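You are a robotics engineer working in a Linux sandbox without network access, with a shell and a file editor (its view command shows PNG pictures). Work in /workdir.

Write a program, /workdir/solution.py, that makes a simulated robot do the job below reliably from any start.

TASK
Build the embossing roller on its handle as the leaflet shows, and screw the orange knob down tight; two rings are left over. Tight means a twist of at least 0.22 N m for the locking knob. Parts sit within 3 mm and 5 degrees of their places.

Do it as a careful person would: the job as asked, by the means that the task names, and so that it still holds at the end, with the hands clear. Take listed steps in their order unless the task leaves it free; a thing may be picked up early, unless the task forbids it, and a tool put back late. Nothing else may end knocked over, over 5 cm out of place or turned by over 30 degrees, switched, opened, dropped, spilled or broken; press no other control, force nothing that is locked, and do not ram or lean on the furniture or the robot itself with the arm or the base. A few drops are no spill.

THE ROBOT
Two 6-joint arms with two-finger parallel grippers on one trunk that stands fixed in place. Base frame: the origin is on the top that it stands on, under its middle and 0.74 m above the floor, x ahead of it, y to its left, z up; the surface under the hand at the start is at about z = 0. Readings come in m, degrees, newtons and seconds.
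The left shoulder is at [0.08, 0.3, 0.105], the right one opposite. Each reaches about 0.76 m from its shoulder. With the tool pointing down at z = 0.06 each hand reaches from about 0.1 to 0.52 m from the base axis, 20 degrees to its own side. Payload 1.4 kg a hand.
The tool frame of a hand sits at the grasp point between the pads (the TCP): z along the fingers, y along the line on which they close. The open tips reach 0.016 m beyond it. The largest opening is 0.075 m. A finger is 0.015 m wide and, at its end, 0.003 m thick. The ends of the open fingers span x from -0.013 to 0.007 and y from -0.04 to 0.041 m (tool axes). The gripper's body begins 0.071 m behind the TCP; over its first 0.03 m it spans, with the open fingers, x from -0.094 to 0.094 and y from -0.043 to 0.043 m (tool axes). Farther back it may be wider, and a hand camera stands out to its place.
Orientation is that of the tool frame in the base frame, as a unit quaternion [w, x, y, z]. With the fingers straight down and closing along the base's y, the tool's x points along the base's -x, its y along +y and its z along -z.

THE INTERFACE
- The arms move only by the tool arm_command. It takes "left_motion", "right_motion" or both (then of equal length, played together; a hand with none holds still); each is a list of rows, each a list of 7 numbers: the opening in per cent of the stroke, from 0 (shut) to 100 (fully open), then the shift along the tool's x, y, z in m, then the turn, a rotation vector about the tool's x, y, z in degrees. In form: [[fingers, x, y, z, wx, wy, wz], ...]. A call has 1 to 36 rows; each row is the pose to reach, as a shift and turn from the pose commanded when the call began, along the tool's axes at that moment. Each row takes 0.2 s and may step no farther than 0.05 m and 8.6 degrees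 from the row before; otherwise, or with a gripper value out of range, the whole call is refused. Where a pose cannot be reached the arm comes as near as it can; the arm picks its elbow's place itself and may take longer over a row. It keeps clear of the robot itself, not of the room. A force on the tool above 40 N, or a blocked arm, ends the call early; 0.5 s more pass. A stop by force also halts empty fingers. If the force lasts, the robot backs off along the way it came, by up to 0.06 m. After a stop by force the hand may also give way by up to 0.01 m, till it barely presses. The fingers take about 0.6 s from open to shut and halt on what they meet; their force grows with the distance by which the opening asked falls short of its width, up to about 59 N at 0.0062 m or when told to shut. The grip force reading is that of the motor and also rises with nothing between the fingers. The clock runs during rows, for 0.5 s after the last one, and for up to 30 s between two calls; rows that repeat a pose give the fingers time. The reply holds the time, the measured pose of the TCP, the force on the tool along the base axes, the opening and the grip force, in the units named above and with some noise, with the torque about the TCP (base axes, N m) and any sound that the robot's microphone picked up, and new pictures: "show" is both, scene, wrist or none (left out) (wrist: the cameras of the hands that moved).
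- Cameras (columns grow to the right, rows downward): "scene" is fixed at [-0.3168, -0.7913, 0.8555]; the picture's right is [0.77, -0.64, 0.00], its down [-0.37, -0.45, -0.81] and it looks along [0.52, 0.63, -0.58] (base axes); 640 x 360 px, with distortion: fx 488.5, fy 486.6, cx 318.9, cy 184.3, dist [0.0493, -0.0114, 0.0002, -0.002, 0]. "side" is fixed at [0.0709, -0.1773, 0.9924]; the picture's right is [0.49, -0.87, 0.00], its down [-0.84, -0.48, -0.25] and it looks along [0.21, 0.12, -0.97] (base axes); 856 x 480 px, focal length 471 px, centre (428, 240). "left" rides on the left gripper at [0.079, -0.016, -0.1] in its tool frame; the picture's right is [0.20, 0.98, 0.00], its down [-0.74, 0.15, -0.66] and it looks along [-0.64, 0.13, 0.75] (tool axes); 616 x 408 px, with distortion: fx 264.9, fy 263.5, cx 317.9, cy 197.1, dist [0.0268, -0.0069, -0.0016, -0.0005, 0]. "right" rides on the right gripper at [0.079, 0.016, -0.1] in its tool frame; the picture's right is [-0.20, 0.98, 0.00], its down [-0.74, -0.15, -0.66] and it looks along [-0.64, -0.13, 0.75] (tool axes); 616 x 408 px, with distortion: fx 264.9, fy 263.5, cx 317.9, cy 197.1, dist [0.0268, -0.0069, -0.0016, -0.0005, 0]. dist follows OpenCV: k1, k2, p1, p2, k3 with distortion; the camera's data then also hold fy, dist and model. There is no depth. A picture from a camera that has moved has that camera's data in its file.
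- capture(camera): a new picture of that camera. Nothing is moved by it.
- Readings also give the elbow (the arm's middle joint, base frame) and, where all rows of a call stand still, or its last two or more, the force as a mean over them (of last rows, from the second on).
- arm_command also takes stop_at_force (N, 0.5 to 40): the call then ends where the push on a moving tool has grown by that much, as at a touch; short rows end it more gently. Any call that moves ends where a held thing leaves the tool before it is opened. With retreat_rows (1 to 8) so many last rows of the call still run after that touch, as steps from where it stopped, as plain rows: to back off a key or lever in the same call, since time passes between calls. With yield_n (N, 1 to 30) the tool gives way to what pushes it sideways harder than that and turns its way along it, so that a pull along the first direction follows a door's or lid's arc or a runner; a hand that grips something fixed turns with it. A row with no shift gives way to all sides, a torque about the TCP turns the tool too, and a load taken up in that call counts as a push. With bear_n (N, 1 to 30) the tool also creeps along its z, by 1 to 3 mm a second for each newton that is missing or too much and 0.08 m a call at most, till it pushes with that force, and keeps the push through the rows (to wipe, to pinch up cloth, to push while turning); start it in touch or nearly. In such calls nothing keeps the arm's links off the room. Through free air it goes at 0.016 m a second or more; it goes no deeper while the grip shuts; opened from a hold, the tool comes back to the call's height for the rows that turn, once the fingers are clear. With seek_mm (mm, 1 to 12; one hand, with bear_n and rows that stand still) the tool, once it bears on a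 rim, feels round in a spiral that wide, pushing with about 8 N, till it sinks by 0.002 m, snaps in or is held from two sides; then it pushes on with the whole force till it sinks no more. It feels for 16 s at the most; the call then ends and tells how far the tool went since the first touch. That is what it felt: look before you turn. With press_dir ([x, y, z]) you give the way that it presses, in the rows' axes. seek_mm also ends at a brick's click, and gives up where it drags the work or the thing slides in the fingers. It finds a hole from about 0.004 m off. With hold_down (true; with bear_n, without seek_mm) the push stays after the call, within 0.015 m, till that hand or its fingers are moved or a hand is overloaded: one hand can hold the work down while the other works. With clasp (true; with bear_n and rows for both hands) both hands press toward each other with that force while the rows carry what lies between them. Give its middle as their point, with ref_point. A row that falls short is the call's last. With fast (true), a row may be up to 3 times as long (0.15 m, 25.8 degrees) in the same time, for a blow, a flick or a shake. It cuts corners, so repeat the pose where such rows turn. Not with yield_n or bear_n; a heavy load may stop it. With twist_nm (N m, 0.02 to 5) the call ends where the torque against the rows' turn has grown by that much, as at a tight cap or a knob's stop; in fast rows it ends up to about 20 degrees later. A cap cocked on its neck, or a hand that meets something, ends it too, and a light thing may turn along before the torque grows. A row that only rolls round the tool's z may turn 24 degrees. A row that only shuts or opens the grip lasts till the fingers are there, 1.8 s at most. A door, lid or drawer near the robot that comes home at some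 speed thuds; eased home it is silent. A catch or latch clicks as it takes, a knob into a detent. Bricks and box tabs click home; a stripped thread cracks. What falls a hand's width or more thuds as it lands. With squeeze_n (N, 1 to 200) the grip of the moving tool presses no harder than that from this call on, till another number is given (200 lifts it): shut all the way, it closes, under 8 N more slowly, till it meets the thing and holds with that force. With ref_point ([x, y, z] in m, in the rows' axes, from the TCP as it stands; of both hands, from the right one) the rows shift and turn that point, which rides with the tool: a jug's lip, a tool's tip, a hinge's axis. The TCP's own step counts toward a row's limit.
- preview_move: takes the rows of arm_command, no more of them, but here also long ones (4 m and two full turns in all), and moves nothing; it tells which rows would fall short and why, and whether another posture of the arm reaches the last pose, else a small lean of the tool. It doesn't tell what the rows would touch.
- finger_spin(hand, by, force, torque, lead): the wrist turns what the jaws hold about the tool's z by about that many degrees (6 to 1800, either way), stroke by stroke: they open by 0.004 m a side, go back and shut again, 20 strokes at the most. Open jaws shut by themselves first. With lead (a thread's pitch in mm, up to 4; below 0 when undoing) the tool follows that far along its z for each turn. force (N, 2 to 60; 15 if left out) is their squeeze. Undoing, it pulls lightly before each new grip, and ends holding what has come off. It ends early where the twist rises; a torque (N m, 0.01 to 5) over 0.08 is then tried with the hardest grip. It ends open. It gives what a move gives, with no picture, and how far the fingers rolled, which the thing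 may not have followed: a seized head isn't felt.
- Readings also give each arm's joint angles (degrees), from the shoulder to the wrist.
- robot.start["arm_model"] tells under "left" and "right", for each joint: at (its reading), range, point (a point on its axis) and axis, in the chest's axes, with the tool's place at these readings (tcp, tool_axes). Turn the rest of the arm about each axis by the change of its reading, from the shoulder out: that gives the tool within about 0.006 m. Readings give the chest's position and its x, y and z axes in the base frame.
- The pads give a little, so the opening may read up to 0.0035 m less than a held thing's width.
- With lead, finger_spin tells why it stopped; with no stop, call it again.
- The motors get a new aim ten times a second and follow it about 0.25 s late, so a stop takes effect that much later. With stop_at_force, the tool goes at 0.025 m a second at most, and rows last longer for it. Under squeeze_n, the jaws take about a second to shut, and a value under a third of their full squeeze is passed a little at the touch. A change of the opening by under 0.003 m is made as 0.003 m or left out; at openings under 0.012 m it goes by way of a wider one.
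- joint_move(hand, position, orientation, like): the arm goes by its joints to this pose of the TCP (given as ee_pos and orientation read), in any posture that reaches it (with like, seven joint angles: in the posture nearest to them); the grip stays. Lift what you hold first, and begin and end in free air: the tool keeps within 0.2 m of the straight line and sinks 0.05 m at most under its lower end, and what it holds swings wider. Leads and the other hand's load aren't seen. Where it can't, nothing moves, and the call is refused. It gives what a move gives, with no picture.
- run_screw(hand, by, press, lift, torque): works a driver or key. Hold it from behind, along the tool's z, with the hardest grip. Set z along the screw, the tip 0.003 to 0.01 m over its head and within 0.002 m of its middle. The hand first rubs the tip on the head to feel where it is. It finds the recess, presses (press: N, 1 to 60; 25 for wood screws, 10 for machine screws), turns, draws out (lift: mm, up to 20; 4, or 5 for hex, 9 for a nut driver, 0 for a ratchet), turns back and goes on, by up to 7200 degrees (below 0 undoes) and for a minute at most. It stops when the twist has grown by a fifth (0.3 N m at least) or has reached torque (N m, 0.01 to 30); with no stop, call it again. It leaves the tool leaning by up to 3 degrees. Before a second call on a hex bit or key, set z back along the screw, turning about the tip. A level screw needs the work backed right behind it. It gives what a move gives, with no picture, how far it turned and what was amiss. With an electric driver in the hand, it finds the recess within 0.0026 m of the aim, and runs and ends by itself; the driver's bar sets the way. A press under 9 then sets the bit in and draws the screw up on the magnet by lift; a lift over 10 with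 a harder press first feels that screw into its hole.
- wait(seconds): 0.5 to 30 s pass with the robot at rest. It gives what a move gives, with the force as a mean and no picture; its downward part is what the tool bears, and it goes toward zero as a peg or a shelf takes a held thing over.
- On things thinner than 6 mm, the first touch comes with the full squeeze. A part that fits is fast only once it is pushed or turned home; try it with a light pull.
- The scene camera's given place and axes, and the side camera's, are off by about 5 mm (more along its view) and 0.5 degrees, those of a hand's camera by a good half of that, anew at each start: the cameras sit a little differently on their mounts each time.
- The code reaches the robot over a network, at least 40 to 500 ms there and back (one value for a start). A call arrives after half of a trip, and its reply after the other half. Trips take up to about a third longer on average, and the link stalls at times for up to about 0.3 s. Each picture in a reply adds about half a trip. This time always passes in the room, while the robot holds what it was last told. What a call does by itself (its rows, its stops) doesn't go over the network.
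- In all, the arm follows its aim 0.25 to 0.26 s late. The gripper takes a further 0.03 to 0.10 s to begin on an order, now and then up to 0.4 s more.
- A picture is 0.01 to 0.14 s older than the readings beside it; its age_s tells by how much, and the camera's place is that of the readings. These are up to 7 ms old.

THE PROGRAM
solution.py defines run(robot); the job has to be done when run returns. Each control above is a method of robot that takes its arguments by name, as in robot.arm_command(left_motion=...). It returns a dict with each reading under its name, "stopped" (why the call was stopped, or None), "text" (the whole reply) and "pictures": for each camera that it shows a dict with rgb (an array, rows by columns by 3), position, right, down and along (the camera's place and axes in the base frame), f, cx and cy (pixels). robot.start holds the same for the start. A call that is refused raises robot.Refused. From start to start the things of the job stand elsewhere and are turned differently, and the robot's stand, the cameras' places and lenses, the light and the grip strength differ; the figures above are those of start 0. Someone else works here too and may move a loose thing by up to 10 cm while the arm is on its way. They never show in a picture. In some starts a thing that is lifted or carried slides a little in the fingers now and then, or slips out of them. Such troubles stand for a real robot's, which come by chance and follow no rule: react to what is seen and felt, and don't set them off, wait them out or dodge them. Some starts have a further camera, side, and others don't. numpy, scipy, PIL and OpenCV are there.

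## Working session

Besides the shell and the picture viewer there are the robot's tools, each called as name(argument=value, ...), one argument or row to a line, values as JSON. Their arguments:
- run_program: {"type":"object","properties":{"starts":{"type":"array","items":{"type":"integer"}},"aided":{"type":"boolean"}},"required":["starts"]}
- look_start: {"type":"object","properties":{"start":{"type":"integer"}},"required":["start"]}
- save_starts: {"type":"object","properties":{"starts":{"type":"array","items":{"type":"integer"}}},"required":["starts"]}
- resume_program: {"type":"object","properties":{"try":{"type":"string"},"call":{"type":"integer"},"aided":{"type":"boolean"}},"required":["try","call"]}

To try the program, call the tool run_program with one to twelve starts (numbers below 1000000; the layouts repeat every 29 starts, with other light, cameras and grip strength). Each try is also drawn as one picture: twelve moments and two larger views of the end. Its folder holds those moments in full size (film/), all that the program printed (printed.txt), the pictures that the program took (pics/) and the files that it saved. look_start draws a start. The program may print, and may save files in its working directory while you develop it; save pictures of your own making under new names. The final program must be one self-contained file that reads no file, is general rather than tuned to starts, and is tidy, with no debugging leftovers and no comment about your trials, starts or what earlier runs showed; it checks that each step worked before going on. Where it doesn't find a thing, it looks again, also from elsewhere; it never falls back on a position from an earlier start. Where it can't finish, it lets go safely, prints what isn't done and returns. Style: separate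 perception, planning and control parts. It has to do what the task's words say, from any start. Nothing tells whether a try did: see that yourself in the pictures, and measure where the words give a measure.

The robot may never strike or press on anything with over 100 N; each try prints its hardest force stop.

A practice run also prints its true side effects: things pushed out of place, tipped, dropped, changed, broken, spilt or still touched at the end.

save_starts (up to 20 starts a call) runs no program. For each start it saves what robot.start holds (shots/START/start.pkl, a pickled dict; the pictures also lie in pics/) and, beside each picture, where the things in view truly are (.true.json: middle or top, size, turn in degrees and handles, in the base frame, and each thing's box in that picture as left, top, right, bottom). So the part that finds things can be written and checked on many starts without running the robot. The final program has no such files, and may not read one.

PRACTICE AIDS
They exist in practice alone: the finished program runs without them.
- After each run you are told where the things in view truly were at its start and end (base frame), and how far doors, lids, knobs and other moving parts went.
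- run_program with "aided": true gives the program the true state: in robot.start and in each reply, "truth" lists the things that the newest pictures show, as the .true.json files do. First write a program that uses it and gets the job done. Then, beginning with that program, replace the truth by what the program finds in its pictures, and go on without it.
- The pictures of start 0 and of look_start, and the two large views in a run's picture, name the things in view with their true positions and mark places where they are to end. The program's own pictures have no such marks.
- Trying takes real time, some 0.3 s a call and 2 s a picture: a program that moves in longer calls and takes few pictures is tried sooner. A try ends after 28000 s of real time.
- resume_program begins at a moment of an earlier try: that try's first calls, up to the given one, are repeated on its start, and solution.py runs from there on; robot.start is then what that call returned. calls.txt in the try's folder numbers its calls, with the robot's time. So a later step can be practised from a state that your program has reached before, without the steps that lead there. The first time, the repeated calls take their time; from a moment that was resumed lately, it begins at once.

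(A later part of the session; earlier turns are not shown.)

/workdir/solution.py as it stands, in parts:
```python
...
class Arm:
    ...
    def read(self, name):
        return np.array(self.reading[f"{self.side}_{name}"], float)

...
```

run_program(
  starts=[430,431,432,433,434,435,436,437,438,439,440,441],
)

```text
start 430: the program ran to its end; ended at 1399 s after 662 calls; force stops 0; side effects: none; picture: runs/033_start430/film.png
truly, at the start (base frame, m): zigzag ring middle [0.326, -0.144, 0.005], turned -10.0 degrees; spacer ring middle [0.238, 0.067, 0.005], turned -17.0 degrees; stitch ring middle [0.359, -0.226, 0.005], turned 138.0 degrees; pearl ring middle [0.355, 0.2, 0.006], turned 49.0 degrees; fluted ring middle [0.461, 0.108, 0.01], turned -119.0 degrees; pearl ring middle [0.229, -0.164, 0.006], turned 26.0 degrees; stitch ring middle [0.292, -0.006, 0.005], turned -75.0 degrees; spacer ring middle [0.46, -0.119, 0.005], turned 73.0 degrees; zigzag ring middle [0.13, 0.028, 0.005], turned 169.0 degrees; locking knob middle [0.468, -0.002, 0.012], turned -32.0 degrees; rope ring middle [0.445, -0.224, 0.006], turned 63.0 degrees; l-letter tile middle [0.404, 0.396, 0.011], turned -97.0 degrees; rope ring middle [0.449, 0.197, 0.006], turned 100.0 degrees; y-letter tile middle [0.338, 0.396, 0.011], turned 179.0 degrees; y-letter tile middle [0.464, 0.393, 0.011], turned 98.0 degrees; i-letter tile middle [0.4, 0.448, 0.011], turned 178.0 degrees
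truly, at the end (base frame, m): zigzag ring middle [0.385, -0.011, 0.092], turned -1.0 degrees; spacer ring middle [0.385, -0.011, 0.101], turned -41.0 degrees; stitch ring middle [0.385, -0.011, 0.11], turned 163.0 degrees; pearl ring middle [0.385, -0.011, 0.121], turned 21.0 degrees; fluted ring middle [0.385, -0.01, 0.137], turned -136.0 degrees; pearl ring middle [0.385, -0.01, 0.153], turned 51.0 degrees; stitch ring middle [0.385, -0.01, 0.163], turned -108.0 degrees; spacer ring middle [0.385, -0.01, 0.172], turned 89.0 degrees; zigzag ring middle [0.385, -0.01, 0.182], turned 146.0 degrees; locking knob middle [0.385, -0.01, 0.199], turned 8.0 degrees; h-letter tile middle [0.272, 0.392, 0.011], turned -89.0 degrees; v-letter tile middle [0.277, 0.45, 0.011], turned 93.0 degrees; y-letter tile middle [0.338, 0.396, 0.011], turned 179.0 degrees; b-letter tile middle [0.338, 0.45, 0.011], turned -97.0 degrees; l-letter tile middle [0.404, 0.396, 0.011], turned -97.0 degrees; i-letter tile middle [0.4, 0.448, 0.011], turned 178.0 degrees
The fluted could not be seated on the rod.
The roller is built and its knob is tight; the twist read 0.56 N m.

start 431: the program ran to its end; ended at 1394 s after 602 calls; force stops 0; side effects: none; picture: runs/033_start431/film.png
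truly, at the start (base frame, m): zigzag ring middle [0.254, -0.017, 0.005], turned 113.0 degrees; spacer ring middle [0.217, 0.079, 0.005], turned 161.0 degrees; stitch ring middle [0.244, -0.237, 0.005], turned 159.0 degrees; pearl ring middle [0.364, 0.176, 0.006], turned 102.0 degrees; fluted ring middle [0.485, 0.118, 0.01], turned 172.0 degrees; pearl ring middle [0.221, -0.117, 0.006], turned -100.0 degrees; stitch ring middle [0.465, 0.039, 0.005], turned -177.0 degrees; spacer ring middle [0.501, -0.154, 0.005], turned -157.0 degrees; zigzag ring middle [0.257, 0.233, 0.005], turned 35.0 degrees; locking knob middle [0.415, -0.304, 0.012], turned -4.0 degrees; rope ring middle [0.445, -0.224, 0.006], turned 63.0 degrees; l-letter tile middle [0.404, 0.396, 0.011], turned -97.0 degrees; rope ring middle [0.449, 0.197, 0.006], turned 100.0 degrees; y-letter tile middle [0.338, 0.396, 0.011], turned 179.0 degrees; y-letter tile middle [0.464, 0.393, 0.011], turned 98.0 degrees; i-letter tile middle [0.4, 0.448, 0.011], turned 178.0 degrees
truly, at the end (base frame, m): zigzag ring middle [0.385, -0.01, 0.092], turned 98.0 degrees; spacer ring middle [0.385, -0.01, 0.101], turned 135.0 degrees; stitch ring middle [0.385, -0.01, 0.11], turned -172.0 degrees; pearl ring middle [0.385, -0.01, 0.121], turned 81.0 degrees; fluted ring middle [0.385, -0.01, 0.137], turned 151.0 degrees; pearl ring middle [0.385, -0.01, 0.153], turned -75.0 degrees; stitch ring middle [0.385, -0.01, 0.163], turned 150.0 degrees; spacer ring middle [0.385, -0.01, 0.172], turned -125.0 degrees; zigzag ring middle [0.385, -0.01, 0.182], turned 36.0 degrees; locking knob middle [0.385, -0.01, 0.199], turned 30.0 degrees; h-letter tile middle [0.272, 0.392, 0.011], turned -89.0 degrees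; v-letter tile middle [0.277, 0.45, 0.011], turned 93.0 degrees; y-letter tile middle [0.338, 0.396, 0.011], turned 179.0 degrees; b-letter tile middle [0.338, 0.45, 0.011], turned -97.0 degrees; l-letter tile middle [0.404, 0.396, 0.011], turned -97.0 degrees; i-letter tile middle [0.4, 0.448, 0.011], turned 178.0 degrees
The roller is built and its knob is tight; the twist read 0.59 N m.

start 432: the program ran to its end; ended at 1238 s after 564 calls; force stops 0; side effects: none; picture: runs/033_start432/film.png
truly, at the start (base frame, m): zigzag ring middle [0.358, -0.13, 0.005], turned -32.0 degrees; spacer ring middle [0.222, 0.12, 0.005], turned 108.0 degrees; stitch ring middle [0.273, -0.228, 0.005], turned -179.0 degrees; pearl ring middle [0.263, 0.303, 0.006], turned 75.0 degrees; fluted ring middle [0.451, 0.092, 0.01], turned -105.0 degrees; pearl ring middle [0.286, -0.069, 0.006], turned -95.0 degrees; stitch ring middle [0.265, 0.043, 0.005], turned -22.0 degrees; spacer ring middle [0.47, -0.093, 0.005], turned 73.0 degrees; zigzag ring middle [0.284, 0.2, 0.005], turned 166.0 degrees; locking knob middle [0.29, -0.311, 0.012], turned -12.0 degrees; rope ring middle [0.445, -0.224, 0.006], turned 63.0 degrees; l-letter tile middle [0.404, 0.396, 0.011], turned -97.0 degrees; rope ring middle [0.449, 0.197, 0.006], turned 100.0 degrees; y-letter tile middle [0.338, 0.396, 0.011], turned 179.0 degrees; y-letter tile middle [0.464, 0.393, 0.011], turned 98.0 degrees; i-letter tile middle [0.4, 0.448, 0.011], turned 178.0 degrees
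truly, at the end (base frame, m): zigzag ring middle [0.386, -0.009, 0.092], turned -2.0 degrees; spacer ring middle [0.385, -0.01, 0.101], turned 79.0 degrees; stitch ring middle [0.385, -0.01, 0.163], turned -126.0 degrees; pearl ring middle [0.385, -0.01, 0.153], turned 75.0 degrees; fluted ring middle [0.386, -0.01, 0.137], turned -122.0 degrees; pearl ring middle [0.386, -0.01, 0.121], turned -99.0 degrees; stitch ring middle [0.386, -0.01, 0.11], turned -13.0 degrees; spacer ring middle [0.385, -0.009, 0.172], turned 84.0 degrees; zigzag ring middle [0.385, -0.009, 0.182], turned 144.0 degrees; locking knob middle [0.385, -0.01, 0.198], turned 31.0 degrees; h-letter tile middle [0.272, 0.392, 0.011], turned -89.0 degrees; v-letter tile middle [0.277, 0.45, 0.011], turned 93.0 degrees; y-letter tile middle [0.338, 0.396, 0.011], turned 179.0 degrees; b-letter tile middle [0.338, 0.45, 0.011], turned -97.0 degrees; l-letter tile middle [0.404, 0.396, 0.011], turned -97.0 degrees; i-letter tile middle [0.4, 0.448, 0.011], turned 178.0 degrees
The zigzag no longer lies where it was seen.
The roller is built and its knob is tight; the twist read 0.57 N m.

start 433: the program ran to its end; ended at 1419 s after 601 calls; force stops 0; side effects: none; picture: runs/033_start433/film.png
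truly, at the start (base frame, m): zigzag ring middle [0.3, -0.082, 0.005], turned 55.0 degrees; spacer ring middle [0.162, 0.139, 0.005], turned 95.0 degrees; stitch ring middle [0.295, -0.194, 0.005], turned 15.0 degrees; pearl ring middle [0.234, 0.328, 0.006], turned 21.0 degrees; fluted ring middle [0.38, 0.166, 0.01], turned -152.0 degrees; pearl ring middle [0.203, -0.083, 0.006], turned -13.0 degrees; stitch ring middle [0.293, 0.14, 0.005], turned -174.0 degrees; spacer ring middle [0.376, -0.061, 0.005], turned 98.0 degrees; zigzag ring middle [0.062, 0.136, 0.005], turned -40.0 degrees; locking knob middle [0.227, 0.022, 0.012], turned -26.0 degrees; rope ring middle [0.399, 0.247, 0.006], turned 100.0 degrees; rope ring middle [0.395, -0.174, 0.006], turned 63.0 degrees; y-letter tile middle [0.414, 0.443, 0.011], turned 98.0 degrees; l-letter tile middle [0.354, 0.446, 0.011], turned -97.0 degrees; y-letter tile middle [0.288, 0.446, 0.011], turned 179.0 degrees; p-letter tile middle [0.419, 0.498, 0.011], turned 0.0 degrees
truly, at the end (base frame, m): zigzag ring middle [0.335, 0.04, 0.092], turned 63.0 degrees; spacer ring middle [0.335, 0.04, 0.172], turned 63.0 degrees; stitch ring middle [0.335, 0.04, 0.11], turned 40.0 degrees; pearl ring middle [0.335, 0.04, 0.153], turned 12.0 degrees; fluted ring middle [0.335, 0.04, 0.137], turned -171.0 degrees; pearl ring middle [0.335, 0.04, 0.121], turned 10.0 degrees; stitch ring middle [0.335, 0.04, 0.163], turned -169.0 degrees; spacer ring middle [0.335, 0.04, 0.101], turned 104.0 degrees; zigzag ring middle [0.335, 0.04, 0.182], turned -140.0 degrees; locking knob middle [0.335, 0.04, 0.198], turned -32.0 degrees; y-letter tile middle [0.288, 0.446, 0.011], turned 179.0 degrees; h-letter tile middle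 [0.222, 0.442, 0.011], turned -89.0 degrees; l-letter tile middle [0.354, 0.446, 0.011], turned -97.0 degrees; b-letter tile middle [0.288, 0.5, 0.011], turned -97.0 degrees; v-letter tile middle [0.227, 0.5, 0.011], turned 93.0 degrees; i-letter tile middle [0.35, 0.498, 0.011], turned 178.0 degrees
The roller is built and its knob is tight; the twist read 0.59 N m.

start 434: the program ran to its end; ended at 1483 s after 719 calls; force stops 0; side effects: none; picture: runs/033_start434/film.png
truly, at the start (base frame, m): zigzag ring middle [0.296, -0.14, 0.005], turned 71.0 degrees; spacer ring middle [0.138, -0.013, 0.005], turned -73.0 degrees; stitch ring middle [0.302, -0.218, 0.005], turned 177.0 degrees; pearl ring middle [0.186, 0.121, 0.006], turned 178.0 degrees; fluted ring middle [0.419, 0.074, 0.01], turned 68.0 degrees; pearl ring middle [0.196, -0.21, 0.006], turned 108.0 degrees; stitch ring middle [0.321, 0.033, 0.005], turned -31.0 degrees; spacer ring middle [0.445, -0.047, 0.005], turned 0.0 degrees; zigzag ring middle [0.368, 0.248, 0.005], turned -85.0 degrees; locking knob middle [0.216, -0.106, 0.012], turned 131.0 degrees; y-letter tile middle [0.414, 0.343, 0.011], turned 98.0 degrees; rope ring middle [0.395, -0.274, 0.006], turned 63.0 degrees; l-letter tile middle [0.354, 0.346, 0.011], turned -97.0 degrees; p-letter tile middle [0.419, 0.398, 0.011], turned 0.0 degrees; i-letter tile middle [0.35, 0.398, 0.011], turned 178.0 degrees; y-letter tile middle [0.288, 0.346, 0.011], turned 179.0 degrees
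truly, at the end (base frame, m): zigzag ring middle [0.335, -0.06, 0.182], turned 50.0 degrees; spacer ring middle [0.335, -0.06, 0.101], turned -50.0 degrees; stitch ring middle [0.335, -0.06, 0.163], turned -166.0 degrees; pearl ring middle [0.335, -0.06, 0.121], turned 141.0 degrees; fluted ring middle [0.335, -0.06, 0.137], turned 42.0 degrees; pearl ring middle [0.335, -0.06, 0.153], turned 160.0 degrees; stitch ring middle [0.335, -0.06, 0.11], turned -10.0 degrees; spacer ring middle [0.335, -0.06, 0.172], turned 9.0 degrees; zigzag ring middle [0.335, -0.06, 0.092], turned -136.0 degrees; locking knob middle [0.335, -0.06, 0.198], turned 116.0 degrees; b-letter tile middle [0.288, 0.4, 0.011], turned -97.0 degrees; y-letter tile middle [0.288, 0.346, 0.011], turned 179.0 degrees; v-letter tile middle [0.227, 0.4, 0.011], turned 93.0 degrees; i-letter tile middle [0.35, 0.398, 0.011], turned 178.0 degrees; h-letter tile middle [0.222, 0.342, 0.011], turned -89.0 degrees; l-letter tile middle [0.354, 0.346, 0.011], turned -97.0 degrees
The spacer could not be seated on the rod.
The spacer has slipped out of the hand.
The roller is built and its knob is tight; the twist read 0.63 N m.

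start 435: the program ran to its end; ended at 1588 s after 605 calls; force stops 0; side effects: none; picture: runs/033_start435/film.png
truly, at the start (base frame, m): zigzag ring middle [0.362, -0.143, 0.005], turned 32.0 degrees; spacer ring middle [0.261, 0.094, 0.005], turned 97.0 degrees; stitch ring middle [0.242, -0.246, 0.005], turned -2.0 degrees; pearl ring middle [0.436, 0.278, 0.006], turned -29.0 degrees; fluted ring middle [0.478, 0.118, 0.01], turned 127.0 degrees; pearl ring middle [0.129, -0.121, 0.006], turned 123.0 degrees; stitch ring middle [0.352, 0.097, 0.005], turned -166.0 degrees; spacer ring middle [0.44, -0.106, 0.005], turned 146.0 degrees; zigzag ring middle [0.29, 0.235, 0.005], turned -5.0 degrees; locking knob middle [0.297, 0.004, 0.012], turned -50.0 degrees; rope ring middle [0.445, -0.224, 0.006], turned 63.0 degrees; l-letter tile middle [0.404, 0.396, 0.011], turned -97.0 degrees; rope ring middle [0.449, 0.197, 0.006], turned 100.0 degrees; y-letter tile middle [0.338, 0.396, 0.011], turned 179.0 degrees; y-letter tile middle [0.464, 0.393, 0.011], turned 98.0 degrees; i-letter tile middle [0.4, 0.448, 0.011], turned 178.0 degrees
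truly, at the end (base frame, m): zigzag ring middle [0.385, -0.01, 0.092], turned 41.0 degrees; spacer ring middle [0.385, -0.01, 0.101], turned 96.0 degrees; stitch ring middle [0.385, -0.01, 0.163], turned 57.0 degrees; pearl ring middle [0.385, -0.01, 0.121], turned -70.0 degrees; fluted ring middle [0.385, -0.01, 0.137], turned 104.0 degrees; pearl ring middle [0.385, -0.01, 0.153], turned 155.0 degrees; stitch ring middle [0.385, -0.01, 0.11], turned -162.0 degrees; spacer ring middle [0.385, -0.01, 0.172], turned 177.0 degrees; zigzag ring middle [0.385, -0.01, 0.182], turned -37.0 degrees; locking knob middle [0.385, -0.01, 0.198], turned -107.0 degrees; h-letter tile middle [0.272, 0.392, 0.011], turned -89.0 degrees; v-letter tile middle [0.277, 0.45, 0.011], turned 93.0 degrees; y-letter tile middle [0.338, 0.396, 0.011], turned 179.0 degrees; b-letter tile middle [0.338, 0.45, 0.011], turned -97.0 degrees; l-letter tile middle [0.404, 0.396, 0.011], turned -97.0 degrees; i-letter tile middle [0.4, 0.448, 0.011], turned 178.0 degrees
The fingers did not get the spacer.
The spacer no longer lies where it was seen.
The roller is built and its knob is tight; the twist read 0.69 N m.

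start 436: the program ran to its end; ended at 1379 s after 565 calls; force stops 0; side effects: none; picture: runs/033_start436/film.png
truly, at the start (base frame, m): zigzag ring middle [0.272, -0.101, 0.005], turned 4.0 degrees; spacer ring middle [0.36, 0.178, 0.005], turned 115.0 degrees; stitch ring middle [0.321, -0.197, 0.005], turned -91.0 degrees; pearl ring middle [0.416, 0.284, 0.006], turned 146.0 degrees; fluted ring middle [0.448, 0.067, 0.01], turned -131.0 degrees; pearl ring middle [0.204, 0.001, 0.006], turned -33.0 degrees; stitch ring middle [0.297, 0.037, 0.005], turned -51.0 degrees; spacer ring middle [0.478, -0.048, 0.005], turned -11.0 degrees; zigzag ring middle [0.2, 0.145, 0.005], turned -8.0 degrees; locking knob middle [0.356, -0.351, 0.012], turned -74.0 degrees; l-letter tile middle [0.404, 0.396, 0.011], turned -97.0 degrees; rope ring middle [0.445, -0.224, 0.006], turned 63.0 degrees; rope ring middle [0.449, 0.197, 0.006], turned 100.0 degrees; y-letter tile middle [0.338, 0.396, 0.011], turned 179.0 degrees; y-letter tile middle [0.464, 0.393, 0.011], turned 98.0 degrees; i-letter tile middle [0.4, 0.448, 0.011], turned 178.0 degrees
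truly, at the end (base frame, m): zigzag ring middle [0.385, -0.01, 0.092], turned 2.0 degrees; spacer ring middle [0.386, -0.01, 0.101], turned 92.0 degrees; stitch ring middle [0.385, -0.01, 0.163], turned -74.0 degrees; pearl ring middle [0.385, -0.01, 0.121], turned 103.0 degrees; fluted ring middle [0.385, -0.01, 0.137], turned 173.0 degrees; pearl ring middle [0.385, -0.01, 0.153], turned -50.0 degrees; stitch ring middle [0.385, -0.01, 0.11], turned -53.0 degrees; spacer ring middle [0.385, -0.01, 0.172], turned -1.0 degrees; zigzag ring middle [0.385, -0.01, 0.182], turned -38.0 degrees; locking knob middle [0.385, -0.01, 0.198], turned -38.0 degrees; h-letter tile middle [0.272, 0.392, 0.011], turned -89.0 degrees; y-letter tile middle [0.338, 0.396, 0.011], turned 179.0 degrees; v-letter tile middle [0.277, 0.45, 0.011], turned 93.0 degrees; b-letter tile middle [0.338, 0.45, 0.011], turned -97.0 degrees; l-letter tile middle [0.404, 0.396, 0.011], turned -97.0 degrees; i-letter tile middle [0.4, 0.448, 0.011], turned 178.0 degrees
The roller is built and its knob is tight; the twist read 0.56 N m.

start 437: the program ran to its end; ended at 1453 s after 617 calls; force stops 0; side effects: none; picture: runs/033_start437/film.png
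truly, at the start (base frame, m): zigzag ring middle [0.333, -0.067, 0.005], turned -88.0 degrees; spacer ring middle [0.194, 0.133, 0.005], turned 119.0 degrees; stitch ring middle [0.249, -0.216, 0.005], turned -62.0 degrees; pearl ring middle [0.324, 0.318, 0.006], turned -154.0 degrees; fluted ring middle [0.416, 0.15, 0.01], turned -151.0 degrees; pearl ring middle [0.272, 0.029, 0.006], turned -83.0 degrees; stitch ring middle [0.313, 0.176, 0.005], turned -48.0 degrees; spacer ring middle [0.414, -0.055, 0.005], turned 84.0 degrees; zigzag ring middle [0.151, 0.234, 0.005], turned -59.0 degrees; locking knob middle [0.193, 0.051, 0.012], turned -68.0 degrees; rope ring middle [0.399, 0.247, 0.006], turned 100.0 degrees; rope ring middle [0.395, -0.174, 0.006], turned 63.0 degrees; y-letter tile middle [0.414, 0.443, 0.011], turned 98.0 degrees; l-letter tile middle [0.354, 0.446, 0.011], turned -97.0 degrees; y-letter tile middle [0.288, 0.446, 0.011], turned 179.0 degrees; p-letter tile middle [0.419, 0.498, 0.011], turned 0.0 degrees
truly, at the end (base frame, m): zigzag ring middle [0.335, 0.04, 0.092], turned -79.0 degrees; spacer ring middle [0.335, 0.04, 0.172], turned 92.0 degrees; stitch ring middle [0.335, 0.04, 0.163], turned -44.0 degrees; pearl ring middle [0.335, 0.04, 0.121], turned 155.0 degrees; fluted ring middle [0.335, 0.04, 0.137], turned -173.0 degrees; pearl ring middle [0.335, 0.04, 0.153], turned -42.0 degrees; stitch ring middle [0.335, 0.04, 0.11], turned -67.0 degrees; spacer ring middle [0.335, 0.04, 0.101], turned 107.0 degrees; zigzag ring middle [0.335, 0.04, 0.182], turned -130.0 degrees; locking knob middle [0.335, 0.04, 0.198], turned -121.0 degrees; y-letter tile middle [0.288, 0.446, 0.011], turned 179.0 degrees; h-letter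 tile middle [0.222, 0.442, 0.011], turned -89.0 degrees; l-letter tile middle [0.354, 0.446, 0.011], turned -97.0 degrees; b-letter tile middle [0.288, 0.5, 0.011], turned -97.0 degrees; v-letter tile middle [0.227, 0.5, 0.011], turned 93.0 degrees; i-letter tile middle [0.35, 0.498, 0.011], turned 178.0 degrees
The roller is built and its knob is tight; the twist read 0.58 N m.

start 438: the program ran to its end; ended at 1495 s after 709 calls; force stops 0; side effects: none; picture: runs/033_start438/film.png
truly, at the start (base frame, m): zigzag ring middle [0.27, -0.039, 0.005], turned 18.0 degrees; spacer ring middle [0.226, 0.061, 0.005], turned 115.0 degrees; stitch ring middle [0.232, -0.217, 0.005], turned -53.0 degrees; pearl ring middle [0.361, 0.193, 0.006], turned 24.0 degrees; fluted ring middle [0.474, 0.097, 0.01], turned -148.0 degrees; pearl ring middle [0.177, -0.049, 0.006], turned 108.0 degrees; stitch ring middle [0.377, 0.08, 0.005], turned -14.0 degrees; spacer ring middle [0.488, -0.012, 0.005], turned 65.0 degrees; zigzag ring middle [0.238, 0.286, 0.005], turned -140.0 degrees; locking knob middle [0.092, -0.089, 0.012], turned 84.0 degrees; rope ring middle [0.445, -0.224, 0.006], turned 63.0 degrees; l-letter tile middle [0.404, 0.396, 0.011], turned -97.0 degrees; rope ring middle [0.449, 0.197, 0.006], turned 100.0 degrees; y-letter tile middle [0.338, 0.396, 0.011], turned 179.0 degrees; y-letter tile middle [0.464, 0.393, 0.011], turned 98.0 degrees; i-letter tile middle [0.4, 0.448, 0.011], turned 178.0 degrees
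truly, at the end (base frame, m): zigzag ring middle [0.385, -0.011, 0.092], turned 6.0 degrees; spacer ring middle [0.385, -0.01, 0.101], turned 91.0 degrees; stitch ring middle [0.385, -0.01, 0.163], turned -19.0 degrees; pearl ring middle [0.385, -0.01, 0.153], turned -2.0 degrees; fluted ring middle [0.385, -0.011, 0.137], turned -168.0 degrees; pearl ring middle [0.385, -0.011, 0.121], turned 133.0 degrees; stitch ring middle [0.385, -0.011, 0.11], turned -22.0 degrees; spacer ring middle [0.385, -0.01, 0.172], turned 60.0 degrees; zigzag ring middle [0.385, -0.01, 0.182], turned -143.0 degrees; locking knob middle [0.385, -0.01, 0.198], turned 122.0 degrees; h-letter tile middle [0.272, 0.392, 0.011], turned -89.0 degrees; v-letter tile middle [0.277, 0.45, 0.011], turned 93.0 degrees; y-letter tile middle [0.338, 0.396, 0.011], turned 179.0 degrees; b-letter tile middle [0.338, 0.45, 0.011], turned -97.0 degrees; l-letter tile middle [0.404, 0.396, 0.011], turned -97.0 degrees; i-letter tile middle [0.4, 0.448, 0.011], turned 178.0 degrees
The stitch no longer lies where it was seen.
The stitch could not be seated on the rod.
The stitch has slipped out of the hand.
The roller is built and its knob is tight; the twist read 0.60 N m.

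start 439: the program ran to its end; ended at 1468 s after 707 calls; force stops 0; side effects: none; picture: runs/033_start439/film.png
truly, at the start (base frame, m): zigzag ring middle [0.266, -0.055, 0.005], turned -147.0 degrees; spacer ring middle [0.225, 0.096, 0.005], turned 107.0 degrees; stitch ring middle [0.35, -0.189, 0.005], turned -133.0 degrees; pearl ring middle [0.36, 0.181, 0.006], turned -137.0 degrees; fluted ring middle [0.465, 0.09, 0.01], turned -128.0 degrees; pearl ring middle [0.173, -0.13, 0.006], turned 20.0 degrees; stitch ring middle [0.354, 0.092, 0.005], turned 23.0 degrees; spacer ring middle [0.432, -0.144, 0.005], turned -176.0 degrees; zigzag ring middle [0.258, 0.202, 0.005], turned -24.0 degrees; locking knob middle [0.268, 0.015, 0.012], turned 83.0 degrees; rope ring middle [0.445, -0.224, 0.006], turned 63.0 degrees; l-letter tile middle [0.404, 0.396, 0.011], turned -97.0 degrees; rope ring middle [0.449, 0.197, 0.006], turned 100.0 degrees; y-letter tile middle [0.338, 0.396, 0.011], turned 179.0 degrees; y-letter tile middle [0.464, 0.393, 0.011], turned 98.0 degrees; i-letter tile middle [0.4, 0.448, 0.011], turned 178.0 degrees
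truly, at the end (base frame, m): zigzag ring middle [0.385, -0.011, 0.092], turned -159.0 degrees; spacer ring middle [0.385, -0.011, 0.172], turned 76.0 degrees; stitch ring middle [0.385, -0.01, 0.11], turned -113.0 degrees; pearl ring middle [0.385, -0.011, 0.121], turned -164.0 degrees; fluted ring middle [0.385, -0.011, 0.137], turned -135.0 degrees; pearl ring middle [0.385, -0.01, 0.153], turned 28.0 degrees; stitch ring middle [0.385, -0.011, 0.163], turned 33.0 degrees; spacer ring middle [0.385, -0.011, 0.101], turned -159.0 degrees; zigzag ring middle [0.385, -0.01, 0.182], turned -17.0 degrees; locking knob middle [0.385, -0.01, 0.198], turned 78.0 degrees; h-letter tile middle [0.272, 0.392, 0.011], turned -89.0 degrees; v-letter tile middle [0.277, 0.45, 0.011], turned 93.0 degrees; y-letter tile middle [0.338, 0.396, 0.011], turned 179.0 degrees; b-letter tile middle [0.338, 0.45, 0.011], turned -97.0 degrees; l-letter tile middle [0.404, 0.396, 0.011], turned -97.0 degrees; i-letter tile middle [0.4, 0.448, 0.011], turned 178.0 degrees
The fluted could not be seated on the rod.
The fluted has slipped out of the hand.
The fluted could not be seated on the rod.
The zigzag no longer lies where it was seen.
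The roller is built and its knob is tight; the twist read 0.65 N m.

start 440: the program ran to its end; ended at 1687 s after 691 calls; force stops 0; side effects: none; picture: runs/033_start440/film.png
truly, at the start (base frame, m): zigzag ring middle [0.302, -0.19, 0.005], turned -35.0 degrees; spacer ring middle [0.268, 0.012, 0.005], turned 152.0 degrees; stitch ring middle [0.267, -0.313, 0.005], turned -151.0 degrees; pearl ring middle [0.342, 0.222, 0.006], turned 105.0 degrees; fluted ring middle [0.436, 0.126, 0.01], turned -4.0 degrees; pearl ring middle [0.2, -0.151, 0.006], turned 48.0 degrees; stitch ring middle [0.349, 0.103, 0.005], turned -67.0 degrees; spacer ring middle [0.47, -0.039, 0.005], turned 13.0 degrees; zigzag ring middle [0.182, 0.076, 0.005], turned -70.0 degrees; locking knob middle [0.471, 0.026, 0.012], turned 135.0 degrees; rope ring middle [0.445, -0.224, 0.006], turned 63.0 degrees; l-letter tile middle [0.404, 0.396, 0.011], turned -97.0 degrees; rope ring middle [0.449, 0.197, 0.006], turned 100.0 degrees; y-letter tile middle [0.338, 0.396, 0.011], turned 179.0 degrees; y-letter tile middle [0.464, 0.393, 0.011], turned 98.0 degrees; i-letter tile middle [0.4, 0.448, 0.011], turned 178.0 degrees
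truly, at the end (base frame, m): zigzag ring middle [0.385, -0.01, 0.182], turned -30.0 degrees; spacer ring middle [0.385, -0.01, 0.101], turned 164.0 degrees; stitch ring middle [0.385, -0.01, 0.163], turned -72.0 degrees; pearl ring middle [0.385, -0.01, 0.121], turned 75.0 degrees; fluted ring middle [0.385, -0.01, 0.137], turned -5.0 degrees; pearl ring middle [0.385, -0.011, 0.153], turned 69.0 degrees; stitch ring middle [0.385, -0.01, 0.11], turned -76.0 degrees; spacer ring middle [0.385, -0.01, 0.172], turned -25.0 degrees; zigzag ring middle [0.385, -0.01, 0.092], turned -105.0 degrees; locking knob middle [0.385, -0.01, 0.198], turned 134.0 degrees; h-letter tile middle [0.272, 0.392, 0.011], turned -89.0 degrees; v-letter tile middle [0.277, 0.45, 0.011], turned 93.0 degrees; y-letter tile middle [0.338, 0.396, 0.011], turned 179.0 degrees; b-letter tile middle [0.338, 0.45, 0.011], turned -97.0 degrees; l-letter tile middle [0.404, 0.396, 0.011], turned -97.0 degrees; i-letter tile middle [0.4, 0.448, 0.011], turned 178.0 degrees
The pearl could not be seated on the rod.
The pearl could not be seated on the rod.
The pearl has slipped out of the hand.
The roller is built and its knob is tight; the twist read 0.61 N m.

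start 441: the program ran to its end; ended at 1367 s after 628 calls; force stops 0; side effects: none; picture: runs/033_start441/film.png
truly, at the start (base frame, m): zigzag ring middle [0.19, 0.027, 0.005], turned 87.0 degrees; spacer ring middle [0.263, 0.197, 0.005], turned 107.0 degrees; stitch ring middle [0.281, -0.173, 0.005], turned -68.0 degrees; pearl ring middle [0.242, 0.335, 0.006], turned 8.0 degrees; fluted ring middle [0.385, 0.141, 0.01], turned -100.0 degrees; pearl ring middle [0.188, -0.085, 0.006], turned -129.0 degrees; stitch ring middle [0.245, 0.098, 0.005], turned -104.0 degrees; spacer ring middle [0.432, -0.053, 0.005], turned -127.0 degrees; zigzag ring middle [0.158, 0.144, 0.005], turned 25.0 degrees; locking knob middle [0.298, -0.248, 0.012], turned 162.0 degrees; rope ring middle [0.399, 0.247, 0.006], turned 100.0 degrees; rope ring middle [0.395, -0.174, 0.006], turned 63.0 degrees; y-letter tile middle [0.414, 0.443, 0.011], turned 98.0 degrees; l-letter tile middle [0.354, 0.446, 0.011], turned -97.0 degrees; y-letter tile middle [0.288, 0.446, 0.011], turned 179.0 degrees; p-letter tile middle [0.419, 0.498, 0.011], turned 0.0 degrees
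truly, at the end (base frame, m): zigzag ring middle [0.335, 0.04, 0.092], turned 68.0 degrees; spacer ring middle [0.335, 0.041, 0.172], turned 94.0 degrees; stitch ring middle [0.335, 0.041, 0.163], turned -27.0 degrees; pearl ring middle [0.335, 0.041, 0.153], turned -4.0 degrees; fluted ring middle [0.335, 0.041, 0.137], turned -117.0 degrees; pearl ring middle [0.335, 0.041, 0.121], turned -104.0 degrees; stitch ring middle [0.335, 0.041, 0.11], turned -99.0 degrees; spacer ring middle [0.335, 0.041, 0.101], turned -110.0 degrees; zigzag ring middle [0.335, 0.041, 0.182], turned -2.0 degrees; locking knob middle [0.335, 0.04, 0.198], turned 171.0 degrees; y-letter tile middle [0.288, 0.446, 0.011], turned 179.0 degrees; h-letter tile middle [0.222, 0.442, 0.011], turned -89.0 degrees; b-letter tile middle [0.288, 0.5, 0.011], turned -97.0 degrees; v-letter tile middle [0.227, 0.5, 0.011], turned 93.0 degrees; l-letter tile middle [0.354, 0.446, 0.011], turned -97.0 degrees; i-letter tile middle [0.35, 0.498, 0.011], turned 178.0 degrees
The roller is built and its knob is tight; the twist read 0.59 N m.
```

View /workdir/runs/033_start439/film.png

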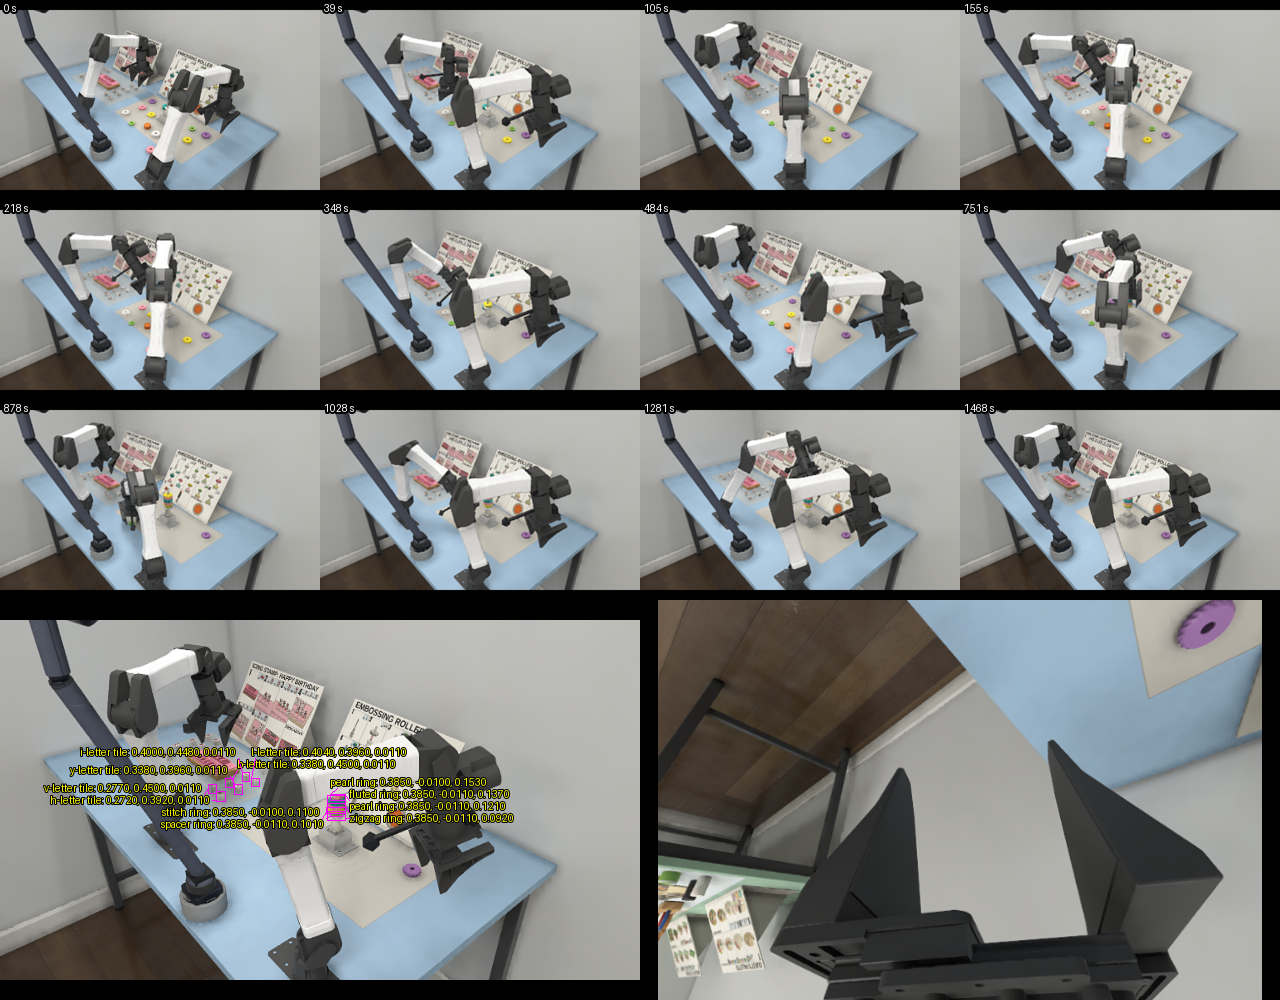

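```bash
cd /workdir; cmp solution.py runs/033_start441/solution.py && echo same; grep -nE "^(import|from) " solution.py; grep -c "slipped out" runs/033*/printed.txt | grep -v ":0"; grep -c "could not be seated" runs/033*/printed.txt | grep -v ":0"; grep -c "did not get" runs/033*/printed.txt | grep -v ":0"; grep -niE "start [0-9]|trial run|earlier run|debug" solution.py
```

```text
same
7:import colorsys
8:import heapq
9:from contextlib import suppress
10:from dataclasses import dataclass
12:import cv2
13:import numpy as np
14:from scipy.optimize import least_squares
15:from scipy.spatial.transform import Rotation
runs/033_start434/printed.txt:1
runs/033_start438/printed.txt:1
runs/033_start439/printed.txt:1
runs/033_start440/printed.txt:1
runs/033_start430/printed.txt:1
runs/033_start434/printed.txt:1
runs/033_start438/printed.txt:1
runs/033_start439/printed.txt:2
runs/033_start440/printed.txt:2
runs/033_start435/printed.txt:1
```

```bash
cd /workdir && cmp solution.py dev/solution_033.py && echo identical && python3 -c "import ast;ast.parse(open('solution.py').read());print('parses')" && wc -l solution.py && grep -nE "^(import|from) " solution.py; echo '--- file access / truth / leftovers:'; grep -nE "open\(|imread|imwrite|np\.load|np\.save|pickle|truth|TODO|debug" solution.py; echo '--- runs:'; ls runs | tail -14
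```

```text
identical
parses
1553 solution.py
7:import colorsys
8:import heapq
9:from contextlib import suppress
10:from dataclasses import dataclass
12:import cv2
13:import numpy as np
14:from scipy.optimize import least_squares
15:from scipy.spatial.transform import Rotation
--- file access / truth / leftovers:
--- runs:
032_start428
032_start429
033_start430
033_start431
033_start432
033_start433
033_start434
033_start435
033_start436
033_start437
033_start438
033_start439
033_start440
033_start441
```

```bash
cd /workdir && for d in runs/033_start*; do echo "== $d"; cat $d/printed.txt | cut -c1-170 | tail -12; done
```

```text
== runs/033_start430
The fluted could not be seated on the rod.
The roller is built and its knob is tight; the twist read 0.56 N m.
== runs/033_start431
The roller is built and its knob is tight; the twist read 0.59 N m.
== runs/033_start432
The zigzag no longer lies where it was seen.
The roller is built and its knob is tight; the twist read 0.57 N m.
== runs/033_start433
The roller is built and its knob is tight; the twist read 0.59 N m.
== runs/033_start434
The spacer could not be seated on the rod.
The spacer has slipped out of the hand.
The roller is built and its knob is tight; the twist read 0.63 N m.
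== runs/033_start435
The fingers did not get the spacer.
The spacer no longer lies where it was seen.
The roller is built and its knob is tight; the twist read 0.69 N m.
== runs/033_start436
The roller is built and its knob is tight; the twist read 0.56 N m.
== runs/033_start437
The roller is built and its knob is tight; the twist read 0.58 N m.
== runs/033_start438
The stitch no longer lies where it was seen.
The stitch could not be seated on the rod.
The stitch has slipped out of the hand.
The roller is built and its knob is tight; the twist read 0.60 N m.
== runs/033_start439
The fluted could not be seated on the rod.
The fluted has slipped out of the hand.
The fluted could not be seated on the rod.
The zigzag no longer lies where it was seen.
The roller is built and its knob is tight; the twist read 0.65 N m.
== runs/033_start440
The pearl could not be seated on the rod.
The pearl could not be seated on the rod.
The pearl has slipped out of the hand.
The roller is built and its knob is tight; the twist read 0.61 N m.
== runs/033_start441
The roller is built and its knob is tight; the twist read 0.59 N m.
```

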